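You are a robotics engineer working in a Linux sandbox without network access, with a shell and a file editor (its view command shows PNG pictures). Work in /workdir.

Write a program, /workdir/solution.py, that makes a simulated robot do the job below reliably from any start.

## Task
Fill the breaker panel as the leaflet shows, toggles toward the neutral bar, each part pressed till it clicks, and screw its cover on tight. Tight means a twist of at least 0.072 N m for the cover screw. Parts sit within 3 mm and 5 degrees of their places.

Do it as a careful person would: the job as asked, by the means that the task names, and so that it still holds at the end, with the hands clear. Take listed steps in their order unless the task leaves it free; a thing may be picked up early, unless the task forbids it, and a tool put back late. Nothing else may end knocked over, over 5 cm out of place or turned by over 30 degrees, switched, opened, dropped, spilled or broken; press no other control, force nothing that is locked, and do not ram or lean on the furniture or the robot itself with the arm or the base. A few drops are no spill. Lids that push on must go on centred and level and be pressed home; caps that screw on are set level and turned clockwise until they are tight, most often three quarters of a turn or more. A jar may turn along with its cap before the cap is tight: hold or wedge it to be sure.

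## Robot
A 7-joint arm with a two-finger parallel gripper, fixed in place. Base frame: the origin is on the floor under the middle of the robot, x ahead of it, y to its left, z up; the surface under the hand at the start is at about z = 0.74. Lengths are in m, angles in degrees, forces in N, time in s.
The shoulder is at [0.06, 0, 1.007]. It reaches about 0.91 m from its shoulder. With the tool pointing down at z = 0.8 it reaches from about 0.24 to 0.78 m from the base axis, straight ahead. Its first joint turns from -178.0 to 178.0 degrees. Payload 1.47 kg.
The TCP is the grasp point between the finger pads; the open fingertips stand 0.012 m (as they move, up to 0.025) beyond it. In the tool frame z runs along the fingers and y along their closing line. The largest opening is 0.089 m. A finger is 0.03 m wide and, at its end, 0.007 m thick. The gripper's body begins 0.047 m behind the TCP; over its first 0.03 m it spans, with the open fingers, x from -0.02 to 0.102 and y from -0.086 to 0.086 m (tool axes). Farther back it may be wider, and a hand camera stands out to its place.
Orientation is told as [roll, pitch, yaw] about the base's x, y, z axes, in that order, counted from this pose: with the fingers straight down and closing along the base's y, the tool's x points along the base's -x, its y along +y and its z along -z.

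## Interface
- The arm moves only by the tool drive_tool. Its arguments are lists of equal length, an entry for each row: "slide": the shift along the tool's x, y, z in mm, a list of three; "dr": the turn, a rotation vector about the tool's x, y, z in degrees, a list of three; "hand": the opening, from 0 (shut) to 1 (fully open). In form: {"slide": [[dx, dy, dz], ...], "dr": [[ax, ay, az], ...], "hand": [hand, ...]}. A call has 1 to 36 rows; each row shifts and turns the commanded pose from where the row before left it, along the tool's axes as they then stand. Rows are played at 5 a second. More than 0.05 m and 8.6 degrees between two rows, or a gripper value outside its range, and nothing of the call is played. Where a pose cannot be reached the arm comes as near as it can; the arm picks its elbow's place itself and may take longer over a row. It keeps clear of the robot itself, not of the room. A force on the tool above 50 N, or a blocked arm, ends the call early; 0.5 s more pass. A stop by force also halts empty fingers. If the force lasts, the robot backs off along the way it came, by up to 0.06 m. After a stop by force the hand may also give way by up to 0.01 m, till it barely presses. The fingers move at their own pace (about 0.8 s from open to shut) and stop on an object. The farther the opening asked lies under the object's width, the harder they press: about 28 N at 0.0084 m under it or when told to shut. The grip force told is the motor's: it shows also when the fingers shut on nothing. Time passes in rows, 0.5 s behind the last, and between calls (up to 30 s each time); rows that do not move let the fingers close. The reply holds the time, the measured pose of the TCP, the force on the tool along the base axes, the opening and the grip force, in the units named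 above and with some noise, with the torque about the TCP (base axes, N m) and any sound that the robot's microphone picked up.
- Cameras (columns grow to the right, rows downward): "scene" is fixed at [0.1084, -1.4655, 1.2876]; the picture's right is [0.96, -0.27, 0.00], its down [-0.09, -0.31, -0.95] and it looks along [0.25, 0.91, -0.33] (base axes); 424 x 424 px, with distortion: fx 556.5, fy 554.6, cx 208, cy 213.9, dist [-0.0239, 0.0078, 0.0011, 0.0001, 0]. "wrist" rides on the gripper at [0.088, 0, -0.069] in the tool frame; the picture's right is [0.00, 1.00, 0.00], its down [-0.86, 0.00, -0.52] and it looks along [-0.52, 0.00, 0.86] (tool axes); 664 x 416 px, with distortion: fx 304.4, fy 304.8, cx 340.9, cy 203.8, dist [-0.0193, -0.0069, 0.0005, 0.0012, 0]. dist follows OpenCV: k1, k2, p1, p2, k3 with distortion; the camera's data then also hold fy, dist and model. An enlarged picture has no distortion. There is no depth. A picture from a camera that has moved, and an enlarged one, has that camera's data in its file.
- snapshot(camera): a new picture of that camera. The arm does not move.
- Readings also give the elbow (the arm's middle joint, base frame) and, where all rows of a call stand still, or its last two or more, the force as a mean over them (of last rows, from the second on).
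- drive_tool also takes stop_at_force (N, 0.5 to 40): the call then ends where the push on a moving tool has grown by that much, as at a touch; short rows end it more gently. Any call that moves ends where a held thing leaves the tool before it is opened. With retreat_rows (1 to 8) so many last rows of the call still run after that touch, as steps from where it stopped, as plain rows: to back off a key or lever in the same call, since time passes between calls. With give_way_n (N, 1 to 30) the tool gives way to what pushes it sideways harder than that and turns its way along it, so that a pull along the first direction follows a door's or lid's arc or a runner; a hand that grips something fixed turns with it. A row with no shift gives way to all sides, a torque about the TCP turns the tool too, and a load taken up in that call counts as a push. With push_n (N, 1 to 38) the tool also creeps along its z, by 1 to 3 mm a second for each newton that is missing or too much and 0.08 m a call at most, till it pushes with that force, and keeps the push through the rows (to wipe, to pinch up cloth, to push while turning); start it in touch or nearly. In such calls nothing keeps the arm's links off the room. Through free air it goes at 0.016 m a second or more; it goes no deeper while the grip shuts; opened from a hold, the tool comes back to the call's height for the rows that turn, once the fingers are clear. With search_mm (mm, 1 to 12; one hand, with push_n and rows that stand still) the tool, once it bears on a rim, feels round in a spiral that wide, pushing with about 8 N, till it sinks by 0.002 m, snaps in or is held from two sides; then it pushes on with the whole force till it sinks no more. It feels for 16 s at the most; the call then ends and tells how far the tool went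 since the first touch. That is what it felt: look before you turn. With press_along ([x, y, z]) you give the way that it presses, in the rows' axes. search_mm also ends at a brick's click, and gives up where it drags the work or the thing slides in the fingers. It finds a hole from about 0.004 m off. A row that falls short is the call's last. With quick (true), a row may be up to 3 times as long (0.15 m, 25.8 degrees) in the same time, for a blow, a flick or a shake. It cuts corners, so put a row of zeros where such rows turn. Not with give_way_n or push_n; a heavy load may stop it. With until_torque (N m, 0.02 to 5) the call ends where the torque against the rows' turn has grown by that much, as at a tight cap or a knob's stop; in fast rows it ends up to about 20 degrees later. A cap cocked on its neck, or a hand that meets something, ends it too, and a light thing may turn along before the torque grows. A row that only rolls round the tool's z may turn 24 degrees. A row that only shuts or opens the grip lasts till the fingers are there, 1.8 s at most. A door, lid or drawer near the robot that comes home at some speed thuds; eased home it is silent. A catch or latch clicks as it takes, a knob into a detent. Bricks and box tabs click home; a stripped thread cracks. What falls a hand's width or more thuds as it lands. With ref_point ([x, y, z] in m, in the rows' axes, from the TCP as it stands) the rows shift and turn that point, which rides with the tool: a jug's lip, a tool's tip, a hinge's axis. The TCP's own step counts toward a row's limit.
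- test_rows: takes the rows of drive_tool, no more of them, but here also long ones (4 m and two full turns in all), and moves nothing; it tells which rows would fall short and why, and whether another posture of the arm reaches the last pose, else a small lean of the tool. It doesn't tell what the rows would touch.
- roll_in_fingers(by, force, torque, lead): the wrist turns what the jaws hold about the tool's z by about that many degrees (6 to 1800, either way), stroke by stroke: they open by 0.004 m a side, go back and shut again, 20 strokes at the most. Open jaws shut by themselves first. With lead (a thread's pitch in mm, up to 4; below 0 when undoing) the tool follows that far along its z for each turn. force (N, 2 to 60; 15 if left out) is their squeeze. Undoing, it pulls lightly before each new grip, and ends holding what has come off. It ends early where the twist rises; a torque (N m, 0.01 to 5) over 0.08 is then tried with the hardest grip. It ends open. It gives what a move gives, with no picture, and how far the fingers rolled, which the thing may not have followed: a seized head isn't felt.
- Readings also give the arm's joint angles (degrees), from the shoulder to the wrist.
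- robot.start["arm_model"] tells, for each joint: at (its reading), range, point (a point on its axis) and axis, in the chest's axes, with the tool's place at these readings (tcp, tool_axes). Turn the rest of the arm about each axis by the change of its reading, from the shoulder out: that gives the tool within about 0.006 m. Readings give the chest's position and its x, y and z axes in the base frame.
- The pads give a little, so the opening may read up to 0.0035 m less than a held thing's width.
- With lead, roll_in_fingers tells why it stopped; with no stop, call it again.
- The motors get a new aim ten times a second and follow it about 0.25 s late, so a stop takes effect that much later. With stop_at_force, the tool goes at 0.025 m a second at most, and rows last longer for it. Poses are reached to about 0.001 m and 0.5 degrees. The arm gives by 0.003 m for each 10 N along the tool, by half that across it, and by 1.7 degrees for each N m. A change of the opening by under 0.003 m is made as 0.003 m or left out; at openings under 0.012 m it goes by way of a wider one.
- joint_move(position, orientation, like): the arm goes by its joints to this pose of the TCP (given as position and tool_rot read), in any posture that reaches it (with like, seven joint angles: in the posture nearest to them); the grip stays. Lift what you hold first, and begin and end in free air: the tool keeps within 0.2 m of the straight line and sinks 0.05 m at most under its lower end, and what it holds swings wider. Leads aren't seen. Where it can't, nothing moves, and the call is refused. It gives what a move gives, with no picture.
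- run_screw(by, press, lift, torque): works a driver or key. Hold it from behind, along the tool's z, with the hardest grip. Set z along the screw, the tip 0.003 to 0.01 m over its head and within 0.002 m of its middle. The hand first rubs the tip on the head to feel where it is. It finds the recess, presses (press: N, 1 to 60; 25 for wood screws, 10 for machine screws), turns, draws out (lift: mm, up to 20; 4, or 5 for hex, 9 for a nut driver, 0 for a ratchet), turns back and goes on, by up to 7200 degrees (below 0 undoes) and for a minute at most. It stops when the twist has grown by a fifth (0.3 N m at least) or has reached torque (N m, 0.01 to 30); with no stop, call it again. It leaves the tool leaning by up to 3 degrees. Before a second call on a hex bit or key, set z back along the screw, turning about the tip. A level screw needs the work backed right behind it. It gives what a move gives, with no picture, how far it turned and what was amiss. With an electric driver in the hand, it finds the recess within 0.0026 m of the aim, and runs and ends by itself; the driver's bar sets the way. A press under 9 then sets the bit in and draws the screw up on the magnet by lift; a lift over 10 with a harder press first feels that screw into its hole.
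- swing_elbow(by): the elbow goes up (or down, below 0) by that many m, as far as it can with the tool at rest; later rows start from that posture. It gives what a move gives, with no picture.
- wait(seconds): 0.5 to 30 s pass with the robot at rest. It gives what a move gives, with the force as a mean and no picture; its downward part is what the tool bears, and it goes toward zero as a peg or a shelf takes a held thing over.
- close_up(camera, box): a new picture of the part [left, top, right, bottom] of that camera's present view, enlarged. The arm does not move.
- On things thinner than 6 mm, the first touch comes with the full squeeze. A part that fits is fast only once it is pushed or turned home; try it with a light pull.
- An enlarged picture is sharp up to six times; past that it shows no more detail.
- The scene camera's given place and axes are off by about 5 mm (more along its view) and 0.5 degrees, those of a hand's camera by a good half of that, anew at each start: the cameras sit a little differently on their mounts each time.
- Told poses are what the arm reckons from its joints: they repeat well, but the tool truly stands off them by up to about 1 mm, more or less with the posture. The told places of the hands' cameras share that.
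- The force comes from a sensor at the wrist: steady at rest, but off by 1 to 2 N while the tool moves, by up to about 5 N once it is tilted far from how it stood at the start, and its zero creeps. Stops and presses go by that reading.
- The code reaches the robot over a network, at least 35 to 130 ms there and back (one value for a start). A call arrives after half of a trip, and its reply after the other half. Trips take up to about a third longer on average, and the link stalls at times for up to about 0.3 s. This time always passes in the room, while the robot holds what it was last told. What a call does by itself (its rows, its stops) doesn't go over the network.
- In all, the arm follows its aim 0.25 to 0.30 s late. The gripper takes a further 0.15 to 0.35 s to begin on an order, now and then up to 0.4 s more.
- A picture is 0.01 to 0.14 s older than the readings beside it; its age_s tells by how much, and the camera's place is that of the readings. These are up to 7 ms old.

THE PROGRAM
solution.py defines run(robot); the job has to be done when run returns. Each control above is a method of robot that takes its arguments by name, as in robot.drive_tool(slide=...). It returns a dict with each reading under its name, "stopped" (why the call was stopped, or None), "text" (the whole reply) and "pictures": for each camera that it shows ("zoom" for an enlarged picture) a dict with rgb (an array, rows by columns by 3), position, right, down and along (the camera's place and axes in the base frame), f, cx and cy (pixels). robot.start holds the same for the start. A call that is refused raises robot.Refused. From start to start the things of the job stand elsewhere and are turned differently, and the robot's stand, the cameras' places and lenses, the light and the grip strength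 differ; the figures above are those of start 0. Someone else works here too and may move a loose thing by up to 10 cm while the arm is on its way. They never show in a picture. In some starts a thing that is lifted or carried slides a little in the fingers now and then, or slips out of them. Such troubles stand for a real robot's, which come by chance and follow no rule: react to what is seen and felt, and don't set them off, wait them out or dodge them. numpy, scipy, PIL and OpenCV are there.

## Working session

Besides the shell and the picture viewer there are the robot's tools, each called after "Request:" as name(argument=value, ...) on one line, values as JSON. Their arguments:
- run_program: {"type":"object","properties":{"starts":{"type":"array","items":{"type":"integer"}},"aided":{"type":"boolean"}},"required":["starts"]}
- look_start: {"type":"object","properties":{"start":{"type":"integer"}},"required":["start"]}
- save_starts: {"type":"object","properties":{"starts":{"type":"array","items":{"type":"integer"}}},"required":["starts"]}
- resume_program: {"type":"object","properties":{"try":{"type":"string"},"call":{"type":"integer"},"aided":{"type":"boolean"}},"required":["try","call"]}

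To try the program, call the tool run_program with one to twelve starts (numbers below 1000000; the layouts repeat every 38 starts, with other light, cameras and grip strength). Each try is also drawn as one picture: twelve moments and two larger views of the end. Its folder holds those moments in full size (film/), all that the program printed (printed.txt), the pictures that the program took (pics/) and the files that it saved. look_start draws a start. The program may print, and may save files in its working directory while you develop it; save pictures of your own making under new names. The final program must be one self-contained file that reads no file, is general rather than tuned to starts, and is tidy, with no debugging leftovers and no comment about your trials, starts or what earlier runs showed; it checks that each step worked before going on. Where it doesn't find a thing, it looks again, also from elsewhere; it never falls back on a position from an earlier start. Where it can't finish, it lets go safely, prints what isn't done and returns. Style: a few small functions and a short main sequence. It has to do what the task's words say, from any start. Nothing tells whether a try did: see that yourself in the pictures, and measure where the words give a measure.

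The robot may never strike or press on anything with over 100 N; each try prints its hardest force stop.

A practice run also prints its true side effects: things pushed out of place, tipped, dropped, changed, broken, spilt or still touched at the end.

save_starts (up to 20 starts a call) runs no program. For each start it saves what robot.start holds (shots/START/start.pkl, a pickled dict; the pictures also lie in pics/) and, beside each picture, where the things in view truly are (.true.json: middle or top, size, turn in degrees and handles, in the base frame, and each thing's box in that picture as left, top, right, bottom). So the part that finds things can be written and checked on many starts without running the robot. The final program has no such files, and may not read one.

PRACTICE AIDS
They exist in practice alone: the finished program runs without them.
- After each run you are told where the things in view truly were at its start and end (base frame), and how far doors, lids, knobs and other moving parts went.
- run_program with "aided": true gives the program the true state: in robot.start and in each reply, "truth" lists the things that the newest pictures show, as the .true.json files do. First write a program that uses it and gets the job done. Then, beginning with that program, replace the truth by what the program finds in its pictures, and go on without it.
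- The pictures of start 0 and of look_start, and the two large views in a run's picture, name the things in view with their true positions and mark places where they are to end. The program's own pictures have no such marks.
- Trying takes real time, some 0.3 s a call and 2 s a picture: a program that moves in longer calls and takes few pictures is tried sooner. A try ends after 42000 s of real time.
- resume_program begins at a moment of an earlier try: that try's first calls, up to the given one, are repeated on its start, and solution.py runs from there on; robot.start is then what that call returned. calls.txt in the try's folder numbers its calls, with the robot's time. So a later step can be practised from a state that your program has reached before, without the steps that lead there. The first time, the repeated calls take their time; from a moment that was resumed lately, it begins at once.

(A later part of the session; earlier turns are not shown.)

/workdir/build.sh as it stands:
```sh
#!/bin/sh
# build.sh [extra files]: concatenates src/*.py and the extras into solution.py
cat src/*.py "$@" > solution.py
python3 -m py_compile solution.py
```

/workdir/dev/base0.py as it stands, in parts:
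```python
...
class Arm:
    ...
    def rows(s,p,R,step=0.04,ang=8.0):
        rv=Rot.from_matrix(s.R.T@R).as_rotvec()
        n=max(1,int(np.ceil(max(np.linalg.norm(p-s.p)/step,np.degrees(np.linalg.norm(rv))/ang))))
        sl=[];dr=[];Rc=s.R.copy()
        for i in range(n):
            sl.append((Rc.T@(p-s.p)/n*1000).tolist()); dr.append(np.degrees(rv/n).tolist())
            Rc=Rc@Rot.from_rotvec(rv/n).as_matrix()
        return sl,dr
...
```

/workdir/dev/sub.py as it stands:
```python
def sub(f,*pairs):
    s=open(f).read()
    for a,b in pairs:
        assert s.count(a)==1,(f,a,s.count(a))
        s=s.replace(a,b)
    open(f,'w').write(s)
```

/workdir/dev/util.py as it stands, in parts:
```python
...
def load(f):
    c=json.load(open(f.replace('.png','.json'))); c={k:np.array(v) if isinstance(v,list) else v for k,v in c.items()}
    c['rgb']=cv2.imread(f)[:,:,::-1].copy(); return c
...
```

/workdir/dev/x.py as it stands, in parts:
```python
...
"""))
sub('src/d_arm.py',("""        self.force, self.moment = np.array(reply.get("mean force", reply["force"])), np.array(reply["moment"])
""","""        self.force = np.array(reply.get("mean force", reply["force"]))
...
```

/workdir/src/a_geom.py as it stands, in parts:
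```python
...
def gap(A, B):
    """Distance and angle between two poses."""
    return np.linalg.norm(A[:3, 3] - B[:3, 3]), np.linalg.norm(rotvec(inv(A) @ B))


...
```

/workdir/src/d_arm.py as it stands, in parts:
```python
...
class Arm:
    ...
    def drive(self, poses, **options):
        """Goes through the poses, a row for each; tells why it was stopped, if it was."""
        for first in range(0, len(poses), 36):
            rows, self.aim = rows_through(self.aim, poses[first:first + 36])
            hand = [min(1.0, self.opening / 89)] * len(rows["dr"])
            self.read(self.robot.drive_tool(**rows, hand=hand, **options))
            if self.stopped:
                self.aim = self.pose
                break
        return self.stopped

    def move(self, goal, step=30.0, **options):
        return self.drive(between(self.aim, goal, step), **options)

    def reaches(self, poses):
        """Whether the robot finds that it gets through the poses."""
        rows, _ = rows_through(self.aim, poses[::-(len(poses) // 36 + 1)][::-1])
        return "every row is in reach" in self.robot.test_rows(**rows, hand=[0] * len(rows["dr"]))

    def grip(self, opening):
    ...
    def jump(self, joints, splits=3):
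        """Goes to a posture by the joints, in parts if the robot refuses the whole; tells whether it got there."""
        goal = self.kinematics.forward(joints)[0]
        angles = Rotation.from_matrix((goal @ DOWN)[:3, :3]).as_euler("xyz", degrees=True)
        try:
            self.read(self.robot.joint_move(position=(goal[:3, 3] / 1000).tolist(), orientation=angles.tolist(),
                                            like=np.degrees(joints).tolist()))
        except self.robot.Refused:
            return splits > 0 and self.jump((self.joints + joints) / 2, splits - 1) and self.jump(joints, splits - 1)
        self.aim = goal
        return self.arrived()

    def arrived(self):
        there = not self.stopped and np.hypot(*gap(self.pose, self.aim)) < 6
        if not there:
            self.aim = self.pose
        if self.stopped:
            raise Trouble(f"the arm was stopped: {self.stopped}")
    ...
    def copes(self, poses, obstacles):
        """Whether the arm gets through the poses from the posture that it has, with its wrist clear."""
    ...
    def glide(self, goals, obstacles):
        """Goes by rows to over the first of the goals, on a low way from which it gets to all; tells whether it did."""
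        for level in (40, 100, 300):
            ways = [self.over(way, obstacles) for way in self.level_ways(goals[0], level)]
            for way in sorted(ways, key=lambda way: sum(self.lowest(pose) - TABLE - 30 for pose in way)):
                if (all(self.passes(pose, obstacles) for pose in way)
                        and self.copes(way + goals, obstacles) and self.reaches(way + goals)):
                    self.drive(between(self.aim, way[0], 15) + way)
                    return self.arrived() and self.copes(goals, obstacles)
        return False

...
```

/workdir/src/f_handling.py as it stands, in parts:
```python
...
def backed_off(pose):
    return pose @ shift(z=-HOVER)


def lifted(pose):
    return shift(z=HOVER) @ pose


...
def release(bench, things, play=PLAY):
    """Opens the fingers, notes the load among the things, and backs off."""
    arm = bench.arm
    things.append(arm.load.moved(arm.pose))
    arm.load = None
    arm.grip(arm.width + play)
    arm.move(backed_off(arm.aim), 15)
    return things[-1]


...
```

```bash
cd /workdir; for s in 94; do echo == $s; cat runs/049_start$s/printed.txt | cut -c1-150; n=$(grep -n "50 N" runs/049_start$s/log.txt | head -1 | cut -d: -f1); sed -n $((n-14)),$((n+5))p runs/049_start$s/log.txt | cut -c1-220; done
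```

```text
== 94
Trouble: the blue part is not where it was.
The panel is filled and closed.
  508 1023.7 drive2  [492.2, 36.4, 820.3] [0.0, 0.4, -138.9] F[1.48, -0.13, 0.03] M[0.06, 0.12, -0.01] w14.8 J[-1, 7, 6, 136, -1, 37, -36] 
  509 1025.9 drive8  [484.3, 39.8, 820.3] [0.5, 0.0, -89.7] F[0.8, -0.6, -0.3] M[0.11, 0.12, 0.0] w14.8 J[-4, 6, 10, 138, -2, 36, -84] 
  510 1028.0 drive8  [476.3, 36.3, 820.2] [0.2, -0.2, -40.9] F[1.3, -0.4, 0.7] M[0.1, 0.12, -0.01] w14.8 J[-7, 4, 12, 139, -2, 36, -133] 
  511 1029.4 drive2  [476.1, 36.4, 820.2] [0.2, -0.2, -40.9] F[0.75, -0.47, -0.22] M[0.1, 0.1, -0.01] w8.8 J[-7, 4, 12, 139, -2, 36, -133] 
  512 1033.2 drive14 {'until_torque': 0.072} [493.4, 36.2, 820.2] [0.2, 0.4, -139.1] F[2.6, -2.1, -0.4] M[0.06, 0.04, 0.03] w8.8 J[-1, 7, 6, 136, -1, 37, -35] 
  513 1034.5 drive2  [492.3, 36.9, 820.3] [0.1, 0.4, -139.1] F[1.38, -1.26, 0.15] M[0.08, 0.09, 0.0] w14.8 J[-1, 7, 6, 136, -1, 37, -35] 
  514 1036.7 drive8  [484.3, 40.5, 820.4] [0.2, 0.4, -89.8] F[0.5, -0.7, -0.4] M[0.11, 0.08, 0.0] w14.8 J[-4, 6, 9, 137, -1, 37, -84] 
  515 1038.8 drive8  [476.5, 36.5, 820.6] [0.1, -0.1, -40.9] F[0.7, -0.5, -0.4] M[0.08, 0.12, 0.0] w14.8 J[-7, 4, 12, 139, -2, 37, -133] 
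  516 1040.2 drive2  [476.4, 36.3, 820.3] [0.1, -0.2, -40.9] F[0.46, -0.91, -0.06] M[0.04, 0.1, -0.02] w8.8 J[-7, 4, 12, 139, -2, 36, -133] 
  517 1044.4 drive14 {'until_torque': 0.072} [493.4, 36.3, 820.1] [0.3, 0.2, -138.7] F[1.6, -1.3, -0.2] M[0.09, 0.08, 0.01] w8.8 J[-1, 7, 6, 136, -1, 37, -36] 
  518 1045.9 drive2  [493.3, 36.3, 820.2] [0.3, 0.2, -139.1] F[0.87, -0.94, -0.14] M[0.08, 0.08, 0.0] w14.8 J[-1, 7, 6, 136, -1, 37, -35] 
  519 1048.1 drive8  [483.7, 40.3, 820.4] [0.3, 0.2, -89.8] F[0.6, -0.6, -0.4] M[0.09, 0.1, -0.01] w14.8 J[-4, 6, 9, 138, -1, 37, -84] 
  520 1050.3 drive8  [476.5, 36.9, 820.2] [0.4, -0.4, -40.7] F[0.6, -0.1, 0.7] M[0.1, 0.11, -0.01] w14.8 J[-7, 4, 12, 139, -1, 36, -133] 
  521 1051.6 drive2  [476.0, 36.4, 820.1] [0.3, 0.2, -40.8] F[-0.07, -1.04, 0.12] M[0.05, 0.13, -0.02] w8.8 J[-7, 4, 12, 139, -1, 37, -134] 
  522 1054.5 drive14 {'until_torque': 0.072} [488.6, 39.8, 820.4] [0.1, 0.1, -109.4] F[0.9, -0.4, -0.1] M[0.06, 0.08, 0.02] w8.8 J[-2, 6, 8, 136, -1, 37, -64] ['stopped in row 12: the force on the tool passed its limit a
  523 1055.8 drive2  [488.6, 39.7, 820.4] [0.1, 0.1, -109.4] F[0.51, -0.49, -0.26] M[0.09, 0.07, 0.01] w14.8 J[-2, 6, 8, 136, -1, 37, -64] 
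  524 1057.2 drive4  [484.1, 40.0, 820.5] [0.2, 0.1, -89.8] F[0.5, -0.6, -0.3] M[0.1, 0.09, 0.0] w14.8 J[-4, 6, 9, 137, -1, 37, -84] 
  525 1059.3 drive8  [476.2, 36.1, 820.2] [0.2, 0.1, -41.1] F[0.6, -0.5, -0.2] M[0.08, 0.1, 0.0] w14.8 J[-7, 4, 12, 139, -1, 37, -133] 
  526 1060.9 drive2  [476.3, 36.3, 820.1] [0.2, 0.1, -41.1] F[0.75, -0.33, -0.28] M[0.1, 0.07, 0.0] w8.8 J[-7, 4, 12, 139, -1, 37, -133] 
  527 1064.7 drive14 {'until_torque': 0.072} [493.4, 36.2, 820.0] [0.1, 0.2, -138.9] F[1.6, -1.6, -0.1] M[0.06, 0.07, 0.02] w8.8 J[-1, 7, 5, 136, -1, 37, -36] 
```

```bash
cd /workdir; for s in 78 83; do echo == $s; n=$(grep -n "missed the screw" runs/049_start$s/log.txt | head -1 | cut -d: -f1); echo $n; sed -n $((n-12)),$((n+3))p runs/049_start$s/log.txt | cut -c1-180; done; grep -h -i "force" runs/049_start94/calls.txt | head -3; cat dev/full.py
```

```text
== 78

== 83

_run=run
def run(robot):
    global R; R=Rec(robot)
    _persist=persist
    def logged(b,step,*a):
        log('STEP',step.__name__,*a); return _persist(b,step,*a)
    globals()['persist']=logged
    try: _run(R)
    except Exception: log('CRASH',traceback.format_exc()); raise
    log('END')sed: invalid option -- '1'
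Usage: sed [OPTION]... {script-only-if-no-other-script} [input-file]...

  -n, --quiet, --silent
                 suppress automatic printing of pattern space
      --debug
                 annotate program execution
  -e script, --expression=script
                 add the script to the commands to be executed
  -f script-file, --file=script-file
                 add the contents of script-file to the commands to be executed
  --follow-symlinks
                 follow symlinks when processing in place
  -i[SUFFIX], --in-place[=SUFFIX]
                 edit files in place (makes backup if SUFFIX supplied)
  -l N, --line-length=N
                 specify the desired line-wrap length for the 'l' command
  --posix
                 disable all GNU extensions.
  -E, -r, --regexp-extended
                 use extended regular expressions in the script
                 (for portability use POSIX -E).
  -s, --separate
                 consider files as separate rather than as a single,
                 continuous long stream.
      --sandbox
                 operate in sandbox mode (disable e/r/w commands).
  -u, --unbuffered
                 load minimal amounts of data from the input files and flush
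                 the output buffers more often
  -z, --null-data
                 separate lines by NUL characters
      --help     display this help and exit
      --version  output version information and exit

If no -e, --expression, -f, or --file option is given, then the first
non-option argument is taken as the sed script to interpret.  All
remaining arguments are names of input files; if no input files are
specified, then the standard input is read.

GNU sed home page: <https://www.gnu.org/software/sed/>.
General help using GNU software: <https://www.gnu.org/gethelp/>.
sed: invalid option -- '1'
Usage: sed [OPTION]... {script-only-if-no-other-script} [input-file]...

  -n, --quiet, --silent
                 suppress automatic printing of pattern space
      --debug
                 annotate program execution
  -e script, --expression=script
                 add the script to the commands to be executed
  -f script-file, --file=script-file
                 add the contents of script-file to the commands to be executed
  --follow-symlinks
                 follow symlinks when processing in place
  -i[SUFFIX], --in-place[=SUFFIX]
                 edit files in place (makes backup if SUFFIX supplied)
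  -l N, --line-length=N
                 specify the desired line-wrap length for the 'l' command
  --posix
                 disable all GNU extensions.
  -E, -r, --regexp-extended
                 use extended regular expressions in the script
                 (for portability use POSIX -E).
  -s, --separate
                 consider files as separate rather than as a single,
                 continuous long stream.
      --sandbox
                 operate in sandbox mode (disable e/r/w commands).
  -u, --unbuffered
                 load minimal amounts of data from the input files and flush
                 the output buffers more often
  -z, --null-data
                 separate lines by NUL characters
      --help     display this help and exit
      --version  output version information and exit

If no -e, --expression, -f, or --file option is given, then the first
non-option argument is taken as the sed script to interpret.  All
remaining arguments are names of input files; if no input files are
specified, then the standard input is read.

GNU sed home page: <https://www.gnu.org/software/sed/>.
General help using GNU software: <https://www.gnu.org/gethelp/>.
```

```bash
cd /workdir; cat > dev/ctx.sh <<'E'
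#!/bin/sh
# ctx.sh log pattern before after [width]
n=$(grep -n -- "$2" $1 | head -1 | cut -d: -f1); [ -z "$n" ] && { echo none; exit; }
a=$((n-$3)); [ $a -lt 1 ] && a=1
sed -n ${a},$((n+$4))p $1 | dev/F ${5:-150}
E
chmod +x dev/ctx.sh; for s in 78 83; do echo == $s; grep -n -E "STEP|survey" runs/049_start$s/log.txt | tail -7 | cut -c1-100; done
```

```text
== 78
350:[313 687.2] STEP fit_breaker red -76.2
392:[349 765.6] STEP fit_cover
412:[365 805.7] STEP set_screw 109.0
448:[404 876.9] STEP set_screw -109.0
482:[441 935.2] STEP tighten 109.0
628:[594 1246.9] survey [('screw', 526, -232), ('clutter', 317, -409), ('clutter', 496, -439)] cpu 7
711:[676 1437.2] STEP tighten -109.0
== 83
413:[387 779.0] STEP fit_breaker red -76.2
468:[432 862.9] STEP fit_cover
489:[449 900.2] STEP set_screw 109.0
542:[504 1012.6] STEP set_screw -109.0
594:[558 1108.2] STEP tighten 109.0
761:[736 1471.8] survey [('screw', 479, 348), ('screw', 322, 505), ('clutter', 658, 143), ('clutter'
839:[813 1650.6] STEP tighten -109.0
```

```bash
cd /workdir; sed -n 604,622p runs/049_start78/log.txt | cut -c1-170; echo; sed -n 738,752p runs/049_start83/log.txt | cut -c1-170
```

```text
  564 1205.3 drive2  [680.6, -63.2, 896.5] [0.1, -0.1, -86.0] F[0.24, 0.18, -0.66] M[-0.04, 0.03, -0.03] w0.0 J[-17, 34, 15, 82, -9, 65, -94] 
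  565 1209.6 joint0  [695.2, 240.6, 1063.3] [-11.7, 23.5, 130.8] F[0.1, 0.4, -0.6] M[-0.08, -0.01, -0.07] w0.0 J[32, 27, -8, 72, -17, 64, 78] 
  567 1212.0 joint0  [835.7, 53.8, 1030.9] [-20.5, 33.5, 125.8] F[0.1, 0.4, -0.6] M[-0.07, -0.01, -0.08] w0.0 J[15, 40, -12, 66, -15, 41, 64] 
  569 1214.6 joint0  [696.8, -213.8, 1076.4] [-0.1, 18.0, 135.0] F[0.1, 0.3, -0.8] M[-0.07, -0.01, -0.04] w0.0 J[-14, 28, -3, 67, -7, 70, 30] 
  571 1217.6 joint0  [491.6, -9.6, 1076.4] [-0.1, 18.0, 135.1] F[0.2, 0.1, -0.5] M[-0.04, 0.02, -0.04] w0.0 J[3, -19, 2, 122, -14, 66, 55] 
   refused joint_move it found no way there; nothing moved
  573 1219.9 joint0  [374.9, -206.8, 1075.4] [0.4, 11.8, 144.5] F[0.4, 0.4, -0.5] M[-0.07, 0.05, -0.05] w0.0 J[-32, -30, 0, 130, -1, 68, 3] 
   refused joint_move it found no way there; nothing moved
  574 1221.4 joint0  [294.2, -264.1, 1075.3] [-1.1, 13.4, 149.4] F[0.6, 0.4, -0.7] M[-0.08, 0.06, -0.05] w0.0 J[-49, -35, -2, 134, 5, 69, -22] 
   refused joint_move it found no way there; nothing moved
  575 1222.6 joint0  [252.6, -283.5, 1076.1] [-1.2, 15.5, 151.8] F[0.3, 0.4, -0.7] M[-0.07, 0.02, -0.06] w0.0 J[-59, -37, -2, 136, 8, 69, -35] 
   refused joint_move it found no way there; nothing moved
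  577 1225.0 drive6  [211.3, -295.1, 1076.6] [0.1, 18.4, 155.1] F[0.4, 0.4, -0.8] M[-0.07, 0.03, -0.06] w0.0 J[-59, -41, -9, 138, 7, 69, -43] 
[577 1225.0] glide True cpu 0.21
  578 1225.8 drive1  [211.4, -295.2, 1076.5] [0.1, 18.3, 155.1] F[0.53, 0.2, -0.82] M[-0.04, 0.01, -0.05] w0.0 J[-59, -41, -9, 138, 7, 69, -43] 
  580 1228.8 joint0  [427.6, -483.2, 1076.7] [0.1, 17.9, 135.2] F[0.5, 0.3, -0.7] M[-0.07, 0.05, -0.06] w0.0 J[-54, 11, 0, 91, 3, 60, -10] 
  582 1231.0 drive2  [427.6, -483.2, 1076.8] [0.1, 17.9, 135.2] F[0.65, 0.2, -0.77] M[-0.07, 0.06, -0.06] w88.7 J[-54, 11, 0, 91, 3, 60, -10] 
  583 1232.9 joint0  [612.0, -142.0, 908.9] [-0.1, -9.8, -134.9] F[0.5, 0.4, -0.9] M[-0.05, 0.07, -0.03] w88.7 J[-10, 26, -2, 91, -8, 69, -53] 
  585 1236.3 joint0  [638.9, -30.6, 916.9] [0.1, 18.0, 135.0] F[0.1, 0.4, -0.5] M[-0.08, 0.0, -0.05] w88.7 J[5, 16, -5, 110, -17, 43, 57] 

  703 1426.7 drive2  [311.0, 503.9, 820.9] [0.1, -0.2, 4.2] F[1.1, 1.97, -0.86] M[0.06, 0.17, 0.07] w8.6 J[39, 30, 27, 105, -18, 49, -109] 
  704 1427.9 drive14 {'until_torque': 0.072} [311.0, 504.8, 820.9] [0.3, -0.2, 0.4] F[1.4, 0.3, -0.6] M[0.02, 0.22, 0.01] w8.6 J[40, 30, 27, 105, -18, 49, -105] ['stopped
  705 1429.1 drive2  [311.0, 504.8, 820.9] [0.3, -0.2, 0.4] F[1.2, 0.03, -0.7] M[0.02, 0.21, 0.03] w14.4 J[40, 30, 27, 105, -18, 49, -105] 
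  706 1431.1 drive7  [314.2, 511.0, 820.5] [-0.2, 0.2, -44.5] F[1.2, 0.1, -0.8] M[0.02, 0.2, 0.03] w14.4 J[47, 30, 19, 102, -12, 49, -64] 
  707 1432.4 drive3  [319.7, 504.5, 821.1] [-0.1, 0.2, -29.2] F[0.9, 0.4, -0.8] M[-0.03, 0.16, 0.02] w14.4 J[43, 30, 22, 103, -14, 49, -79] 
  708 1434.0 drive2  [319.7, 505.1, 823.1] [0.1, 0.2, -29.3] F[1.68, 1.4, 0.12] M[-0.01, 0.19, 0.02] w0.0 J[43, 30, 22, 103, -14, 49, -79] 
  709 1435.4 drive2  [319.8, 505.4, 822.9] [0.1, 0.1, -29.3] F[0.73, -0.51, 3.17] M[0.03, 0.17, 0.03] w11.9 J[43, 30, 22, 103, -14, 49, -79] 
  710 1437.7 drive8  [320.1, 505.0, 896.2] [0.1, 0.2, -29.3] F[1.1, 0.1, -1.1] M[0.02, 0.19, 0.02] w11.9 J[42, 24, 24, 99, -11, 59, -81] 
  711 1439.1 drive2  [320.1, 504.9, 896.0] [0.1, 0.2, -29.3] F[1.11, 0.22, -0.8] M[-0.03, 0.18, 0.02] w0.0 J[42, 24, 24, 99, -11, 59, -81] 
  712 1442.8 joint0  [24.0, 544.8, 1076.9] [0.0, 18.0, -134.5] F[0.9, 0.0, -1.1] M[0.06, 0.09, 0.05] w0.0 J[92, 4, 7, 98, -16, 68, 59] 
  714 1444.2 joint0  [191.5, 664.9, 1058.6] [-6.9, 27.9, -137.4] F[1.1, 0.0, -0.2] M[0.07, 0.12, 0.1] w0.0 J[85, 20, -4, 86, -14, 48, 44] 
  716 1446.1 joint0  [477.9, 462.5, 1076.9] [-0.2, 18.2, -134.7] F[1.1, -0.1, -1.0] M[0.05, 0.14, 0.05] w0.0 J[49, 14, -1, 87, -1, 61, 3] 
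  718 1448.2 joint0  [293.4, 277.7, 1076.6] [0.0, 18.3, -134.7] F[1.0, 0.1, -0.7] M[0.07, 0.13, 0.06] w0.0 J[50, -38, 0, 138, -2, 62, 6] 
  720 1451.2 joint0  [563.6, 11.4, 1077.4] [0.2, 18.2, -134.6] F[0.7, 0.0, -0.9] M[0.08, 0.09, 0.05] w0.0 J[-2, -5, -2, 109, 15, 65, -55] 
  722 1454.4 joint0  [747.0, 194.7, 1076.4] [0.1, 18.1, -134.5] F[0.9, 0.0, -0.7] M[0.05, 0.1, 0.06] w0.0 J[11, 44, 4, 40, 7, 80, -32] 
```

```bash
cd /workdir; for r in runs/04[689]_*; do a=$(grep -c "out of reach" $r/log.txt); b=$(grep -c "50 N" $r/log.txt); c=$(python3 - $r/log.txt <<'E'
import re,sys
n=0;lo=0
for l in open(sys.argv[1]):
    m=re.search(r' J\[([^]]*)\]',l)
    if m:
        j=eval('['+m.group(1)+']')
        n+=abs(j[4])>110; lo+=j[5]<8
print(n,lo)
E
); echo $r oor=$a f50=$b flip,low=$c; done; python3 - <<'E'
import pickle
s=pickle.load(open('/workdir/shots/0/start.pkl','rb'))
print(s['arm_model']['range'])
E
```

```text
runs/046_start38 oor=0 f50=0 flip,low=38 52
runs/046_start39 oor=0 f50=1 flip,low=32 30
runs/046_start41 oor=1 f50=0 flip,low=19 31
runs/046_start42 oor=0 f50=0 flip,low=13 10
runs/046_start43 oor=0 f50=0 flip,low=19 38
runs/046_start49 oor=1 f50=0 flip,low=49 29
runs/046_start51 oor=2 f50=0 flip,low=15 59
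runs/046_start52 oor=1 f50=0 flip,low=7 6
runs/046_start54 oor=0 f50=0 flip,low=19 52
runs/046_start55 oor=0 f50=0 flip,low=0 14
runs/046_start84 oor=0 f50=0 flip,low=14 24
runs/046_start88 oor=0 f50=0 flip,low=32 34
runs/048_start42 oor=1 f50=0 flip,low=13 25
runs/048_start45 oor=0 f50=0 flip,low=18 36
runs/048_start47 oor=0 f50=0 flip,low=6 43
runs/048_start48 oor=0 f50=0 flip,low=28 24
runs/048_start49 oor=0 f50=0 flip,low=22 31
runs/048_start53 oor=0 f50=0 flip,low=19 24
runs/048_start54 oor=0 f50=0 flip,low=29 38
runs/048_start56 oor=0 f50=0 flip,low=40 47
runs/048_start57 oor=0 f50=0 flip,low=32 12
runs/048_start84 oor=1 f50=0 flip,low=18 27
runs/049_start77 oor=1 f50=2 flip,low=42 30
runs/049_start78 oor=0 f50=0 flip,low=15 21
runs/049_start82 oor=0 f50=0 flip,low=24 47
runs/049_start83 oor=0 f50=0 flip,low=27 36
runs/049_start85 oor=0 f50=0 flip,low=11 54
runs/049_start86 oor=0 f50=0 flip,low=34 24
runs/049_start87 oor=0 f50=0 flip,low=23 18
runs/049_start89 oor=0 f50=0 flip,low=14 31
runs/049_start91 oor=0 f50=0 flip,low=16 41
runs/049_start94 oor=0 f50=1 flip,low=44 34
[[-175.0, 175.0], [-116.0, 118.0], [-175.0, 175.0], [-3.0, 181.0], [-175.0, 175.0], [-95.0, 178.0], [-175.0, 175.0]]
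```

```bash
cd /workdir; grep -n "stopped\|reach" dev/debug.py; grep -h "out of reach" runs/04[689]_*/log.txt | cut -c1-200; grep -n "out of reach" runs/049_start77/calls.txt | cut -c1-400
```

```text
13:                if 'every row is in reach' not in r: s.log.write(f'   test_rows {r["text"][18:30]} {r["text"].split("(")[1][:32]}\n')
67:    pickle.dump(dict(n=R.n,fix=b.fix,mounts=b.mounts,mount=b.mount,lens={k:v for k,v in b.lens.items()},fixed=freeze(b.fixed),loose=freeze(b.loose),table=freeze([b.table]),wanted=b.wanted,aim=b.arm.aim,opening=b.arm.opening,pose=b.arm.pose,kin=b.arm.kinematics.__dict__,last={k:v for k,v in R.last.items() if k!='pictures'},arm={k:getattr(b.arm,k) for k in('pose','width','joints','force','moment','stopped','text')}),open(f'ck_{tag}.pkl','wb')); log('CHECKPOINT',tag)
  397 822.0 drive12  [269.8, 544.5, 884.7] [-1.2, 72.2, 171.8] F[-2.0, 0.6, -0.4] M[-0.09, -0.19, -0.06] w8.8 J[90, 83, 10, 30, 100, -94, -64] ['out of reach, approached as far as the arm can: row 9 (
  465 945.7 drive22  [533.6, 147.5, 923.5] [-0.2, 75.9, 101.0] F[0.1, -0.8, -0.4] M[-0.01, -0.01, -0.01] w8.7 J[-123, -86, 112, 41, 176, -95, -77] ['out of reach, approached as far as the arm can: row
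  149 271.8 drive8  [244.2, 294.3, 817.7] [-0.2, 44.8, -138.6] F[0.1, -0.2, 0.3] M[0.01, 0.03, 0.01] w88.9 J[45, 12, 38, 176, 42, -54, -2] ['out of reach, approached as far as the arm can: row 1 (row 
  513 976.1 drive2  [340.0, 470.0, 882.4] [-0.6, 80.0, 155.6] F[0.0, -0.2, 0.6] M[0.06, 0.1, -0.02] w8.4 J[88, 88, -21, 28, 127, -95, -64] ['out of reach, approached as far as the arm can: row 2 (row 
  320 728.1 drive8  [423.4, -430.7, 838.9] [0.0, 44.9, -89.3] F[-0.3, 0.4, -0.1] M[-0.02, -0.06, -0.05] w88.7 J[-63, 75, 12, 24, 14, 119, -144] ['out of reach, approached as far as the arm can: row 4 
  309 719.9 drive8  [410.9, -392.8, 857.2] [0.1, 45.0, -59.7] F[-1.1, 0.5, -1.6] M[0.09, -0.04, -0.11] w88.9 J[-52, 74, 5, 21, 3, 129, -168] ['out of reach, approached as far as the arm can: row 7 (ro
  196 452.4 drive8  [352.7, -526.1, 832.8] [-0.1, 44.9, -117.5] F[-1.9, 1.8, 0.5] M[-0.24, -0.18, -0.24] w88.8 J[-77, 77, 14, 24, 19, 111, -130] ['out of reach, approached as far as the arm can: row 3
  64 139.4 drive5  [443.9, 515.3, 821.9] [0.0, -58.1, 30.1] F[0.4, 0.6, 0.8] M[-0.12, 0.13, -0.04] w28.1 J[115, 65, -60, 100, 156, 2, 89] ['out of reach, approached as far as the arm can: row 3 (row 3
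```

```bash
cd /workdir; sed -n 1,40p dev/debug.py | cut -c1-330
```

```text
# ======== dev only
import pickle, time, sys, glob, traceback
class Rec:
    def __init__(s,r): s.r=r; s.start=r.start; s.Refused=r.Refused; s.n=0; s.clock=0; s.log=open('log.txt','w'); s.views=[]
    def __getattr__(s,name):
        f=getattr(s.r,name)
        def g(**k):
            try: r=f(**k)
            except s.Refused as e: s.log.write(f'   refused {name} {str(e)[:80]}\n'); raise
            if name=='test_rows':
                s.n+=1
                if 'every row is in reach' not in r: s.log.write(f'   test_rows {r["text"][18:30]} {r["text"].split("(")[1][:32]}\n')
                return r
            s.n+=1; s.clock=r.get('clock',s.clock); s.last=r
            if 'position' in r:
                ex=[l[:170 if 'limit' in l else 60] for l in r['text'].split('\n') if not l.startswith(('stops so far','hardest press','clock','position','tool_rot','force','mean force','moment','grip_','joint','elbow','chest'))]
                o={a:b for a,b in k.items() if a not in('slide','dr','hand','position','orientation','like')}
                s.log.write(f"  {s.n} {s.clock} {name[:5]}{len(k.get('hand',[]))} {o or ''} {np.round(np.multiply(r['position'],1000),1).tolist()} {r['tool_rot']} F{r.get('mean force',r['force'])} M{r['moment']} w{r['grip_width']*1000:.1f} J{[round(j) for j in r['joint angles']]} {ex or ''}\n"); s.log.flush()
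            return r
        return g
R=None
def log(*a):
    t=' '.join(str(np.round(x,2).tolist()) if isinstance(x,(np.ndarray,float,np.floating)) else str(x) for x in a); R.log.write(f'[{R.n} {R.clock}] {t}\n'); R.log.flush()
def six(T): return np.r_[T[:3,3],rotvec(T)].round(1)
_pic=Bench.picture
def picture(s,*a,**k):
    v=_pic(s,*a,**k); v.n=R.n; cv2.imwrite(f'v{R.n:04d}.png',v.rgb.astype(np.uint8)[:,:,::-1])
    R.views.append(dict(n=R.n,told=v.told,f=v.f,centre=v.centre,hand=v.hand.pose,w=s.arm.width,fix=s.fix.copy(),who='<'.join(f.name for f in traceback.extract_stack()[-2:-7:-1] if f.name not in('g','<listcomp>')),things=freeze(s.fixed+s.loose),load=freeze([s.arm.load] if s.arm.load else []),table=freeze([s.table] if s.table else
    pickle.dump(R.views,open('views.pkl','wb')); return v
Bench.picture=picture
def freeze(ts): return [(x.kind,x.pose.copy(),None if x.shape is PANEL or (x.kind in KINDS and x.shape is KINDS[x.kind].shape) else [o.corners for o in x.shape.solids]) for x in ts]
def thaw(ts): return [Thing(k,Shape([Solid(x) for x in c]) if c else PANEL if k=='panel' else KINDS[k].shape,P) for k,P,c in ts]
def fitlog(_fit):
  def fit(thing,views,slack,*a,**k):
    P=thing.pose.copy(); q=_fit(thing,views,slack,*a,**k); who=sys._getframe(1).f_code.co_name
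    if who not in('spot','fallen','calibrate','leaflet_in','refit','screw_near'):
        A=k.get('axes'); A=np.eye(4) if A is None else A; C=shift(*at(P,thing.shape.middle)); C[:3,:3]=A[:3,:3]
        log('fit',who,thing.kind,'q',float(q),six(inv(C)@thing.pose@inv(P)@C)); R.views[-1]['fits'].append(('row' if thing.shape is ROW else thing.kind,P,thing.pose.copy(),q)); pickle.dump(R.views,open('views.pkl','wb'))
    return q
```

```bash
cd /workdir; cat > solution.py <<'E'
def run(robot):
    r = robot.test_rows(slide=[[0,0,1]], dr=[[0,0,0]], hand=[1]); print(type(r), type(r).__mro__, repr(r)[:400])
    r = robot.drive_tool(slide=[[-45,0,0]]*14, dr=[[0,0,0]]*14, hand=[1]*14); print(r["stopped"], '|', r["text"])
    r = robot.drive_tool(slide=[[0,0,0]]*2, dr=[[0,0,0]]*2, hand=[1]*2); print(r["stopped"], '|', r["position"], r["text"][:200])
    r = robot.drive_tool(slide=[[40,0,0]]*2, dr=[[0,0,0]]*2, hand=[1]*2); print(r["stopped"], '|', r["position"], r["text"][:200])
E
```

```text
(no output)
```

Request:
run_program(starts=[0], aided=true)

```text
start 0: the program ran to its end; ended at 6 s after 4 calls; force stops 0; side effects: none; picture: runs/050_start0/film.png
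truly, at the start (base frame, m): panel cover middle [0.521, 0.219, 0.75], turned 71.0 degrees; fifteen amp breaker middle [0.463, -0.371, 0.752], turned 20.0 degrees; twenty amp breaker middle [0.658, -0.102, 0.752], turned -25.0 degrees; thirty amp breaker middle [0.609, -0.637, 0.752], turned -41.0 degrees; blank filler middle [0.411, -0.581, 0.752], turned -123.0 degrees; twenty amp breaker middle [0.337, -0.219, 0.752], turned 91.0 degrees; fifteen amp breaker middle [0.364, -0.097, 0.752], turned 52.0 degrees; twenty amp breaker middle [0.664, -0.237, 0.752], turned -109.0 degrees; neutral bar middle [0.702, 0.13, 0.746], turned -94.0 degrees; cover screw middle [0.344, -0.341, 0.743], turned 116.0 degrees
truly, at the end (base frame, m): panel cover middle [0.521, 0.219, 0.75], turned 71.0 degrees; fifteen amp breaker middle [0.463, -0.371, 0.752], turned 20.0 degrees; twenty amp breaker middle [0.658, -0.102, 0.752], turned -25.0 degrees; thirty amp breaker middle [0.609, -0.637, 0.752], turned -41.0 degrees; blank filler middle [0.411, -0.581, 0.752], turned -123.0 degrees; twenty amp breaker middle [0.337, -0.219, 0.752], turned 91.0 degrees; fifteen amp breaker middle [0.364, -0.097, 0.752], turned 52.0 degrees; twenty amp breaker middle [0.664, -0.237, 0.752], turned -109.0 degrees; neutral bar middle [0.702, 0.13, 0.746], turned -94.0 degrees; breaker panel leaflet middle [0.842, -0.043, 0.873], turned -88.0 degrees
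<class 'dict'> (<class 'dict'>, <class 'object'>) {'stopped': None, 'text': 'every row is in reach', 'every row is in reach': '', 'truth': [{'name': 'panel cover', 'centre': [0.521, 0.219, 0.75], 'size': [0.25, 0.19, 0.021], 'yaw': 71.0, 'tilt': 0, 'foot_top_z': [0.74, 0.761]}, {'name': 'fifteen amp breaker', 'centre': [0.463, -0.371, 0.752], 'size': [0.025, 0.072, 0.072], 'yaw': 20.0, 'tilt': 90, 'foot_top_z': [0.74, 0.765]}, {'name': 'twenty am
None | clock: 3.0
position: [0.7123, 0.0712, 1.0529]
tool_rot: [0.0, -0.3, 0.0]
force: [-0.2, -0.5, 0.3]
moment: [0.08, -0.02, -0.01]
grip_width: 0.0888
grip_force: 0.1
joint angles: [7.6, 52.9, -6.2, 23.2, 5.0, 103.7, -174.9]
elbow: [0.3239, 0.03, 1.1418]
out of reach, approached as far as the arm can: row 8 (row 8: joint 7 at its end (1 is at the shoulder); short by 0.043 m and 0.0 degrees)
joints allow a turn about the tool's z of: [350.0, 0.0]
chest position: [-0.0001, 0.0, 1.007]
chest axes: [[1.0, 0.0, 0.0], [0.0, 1.0, 0.0], [0.0, 0.0, 1.0]]
None | [0.7122, 0.0713, 1.0532] clock: 4.0
position: [0.7122, 0.0713, 1.0532]
tool_rot: [0.0, -0.3, 0.0]
force: [0.0, -0.4, 0.3]
mean force: [-0.06, -0.31, 0.24]
moment: [0.06, 0.01, 0.0]
grip_width: 0.0888
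grip_force: 0.0
joint ang
None | [0.6324, 0.0715, 1.052] clock: 6.1
position: [0.6324, 0.0715, 1.052]
tool_rot: [0.0, -0.2, 0.0]
force: [-0.1, -0.2, 0.2]
moment: [0.03, -0.02, 0.01]
grip_width: 0.0888
grip_force: 0.1
joint angles: [9.9, 20.3, -3.6, 76.8, 1.
```

```bash
cd /workdir; python3 - <<'E'
import sys; sys.path.insert(0,'dev')
from sub import sub
sub('src/d_arm.py',
('''        """Goes through the poses, a row for each; tells why it was stopped, if it was."""''','''        """Goes through the poses, a row for each; tells why it ended early, if it did."""'''),
('''            if self.stopped:
                self.aim = self.pose
                break
        return self.stopped
''','''            if self.stopped or "out of reach" in self.text:
                self.aim = self.pose
                return self.stopped or "out of reach"
        return None
'''),
('''hand=[0] * len(rows["dr"]))
''','''hand=[0] * len(rows["dr"]))["text"]
'''),
('''        self.aim = goal
        return self.arrived()

    def arrived(self):
        there = not self.stopped and np.hypot(*gap(self.pose, self.aim)) < 6
        if not there:
            self.aim = self.pose
''','''        return self.arrived(goal)

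    def arrived(self, goal):
        there = not self.stopped and np.hypot(*gap(self.pose, goal)) < 6
        self.aim = goal if there else self.pose
'''),
('''return self.arrived() and self.copes(goals, obstacles)''','''return self.arrived(way[-1]) and self.copes(goals, obstacles)'''))
sub('src/f_handling.py',
('''    arm.move(backed_off(arm.aim), 15)
    return things[-1]''','''    if arm.move(backed_off(arm.aim), 15):
        arm.move(lifted(arm.aim), 10)
    return things[-1]'''))
E
grep -n "arrived" src/*.py dev/debug.py
```

```text
src/d_arm.py:130:        return self.arrived(goal)
src/d_arm.py:132:    def arrived(self, goal):
src/d_arm.py:208:                    return self.arrived(way[-1]) and self.copes(goals, obstacles)
```

```bash
cd /workdir; python3 - <<'E'
import sys; sys.path.insert(0,'dev')
from sub import sub
sub('src/d_arm.py',
('''        return self.arrived(goal)

''','''        self.aim = goal
        return self.arrived(goal)

'''),
('''        self.aim = goal if there else self.pose
''','''        if not there:
            self.aim = self.pose
'''))
E
./build.sh dev/debug.py dev/full.py; for s in 85 86; do cat runs/049_start$s/printed.txt; done; dev/ctx.sh runs/049_start85/log.txt "could not be gripped" 12 3
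```

```text
Trouble: the blue part has slipped out.
Trouble: the red part has slipped out.
Trouble: the green part has slipped out.
Trouble: the green part could not be gripped where it lay.
Trouble: the blue part has slipped out.
Trouble: the blue part has shifted in the fingers.
Trouble: the blue part has slipped out.
Trouble: the blue part has slipped out.
The panel is filled and closed.
Trouble: the blue part has slipped out.
Trouble: the blue part has slipped out.
Trouble: the red part did not click.
The panel is filled and closed.
  308 674.2 drive11 {'saf': 15} [549.8, -55.4, 801.5] [-0.1, 0.0, -120.0] F[1.6, 0.8, 2.6] w0.0 
  309 675.0 drive1  [549.6, -55.1, 812.7] [-0.1, 0.0, -120.0] F[1.0, 0.8, -0.4] w0.0 
  310 677.0 drive7 {'saf': 4} [571.1, -33.9, 809.6] [0.3, 0.1, -120.0] F[1.0, 0.3, -0.1] w0.0 
  311 679.8 drive15 {'saf': 3} [571.2, -33.8, 801.6] [0.3, 0.1, -120.0] F[1.0, 0.4, 0.1] w0.0 ['stopped in row 11
  312 682.5 drive11 {'saf': 15} [549.9, -55.3, 801.5] [0.3, 0.1, -120.1] F[0.4, 1.3, 3.5] w0.0 
  313 683.3 drive1  [549.5, -55.3, 812.6] [0.3, 0.1, -120.0] F[1.1, 0.2, -0.1] w0.0 
  314 685.1 drive6 {'saf': 4} [571.7, -34.1, 810.6] [-0.1, 0.0, -120.0] F[1.1, 0.1, -0.2] w0.0 
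  315 688.1 drive15 {'saf': 3} [571.3, -33.7, 801.4] [-0.1, 0.0, -120.0] F[0.9, 0.0, 0.4] w0.0 ['stopped in row 12
  316 691.1 drive11 {'saf': 15} [549.9, -55.6, 801.6] [-0.1, 0.0, -120.1] F[1.1, 1.2, 2.6] w0.0 
  317 692.0 drive1  [550.2, -55.1, 812.6] [-0.1, 0.0, -120.0] F[0.9, 0.1, -0.4] w0.0 
  318 694.2 drive8  [550.1, -55.4, 887.4] [-0.1, 0.0, -120.0] F[0.7, 0.4, -0.7] w0.0 
[318 694.2] swept cpu 12.68
[318 694.2] next_move TROUBLE the green part could not be gripped where it lay
  319 695.2 drive2  [550.2, -55.5, 887.8] [-0.1, 0.0, -120.0] F[0.83, 0.33, -0.6] w0.0 
  320 698.7 joint0  [354.8, 370.6, 1075.7] [0.2, 18.0, 180.0] F[0.9, 0.3, -0.1] w0.0 
  322 700.8 joint0  [645.3, 370.4, 1076.7] [0.0, 18.2, 179.8] F[0.6, 0.4, -0.4] w0.0 
```

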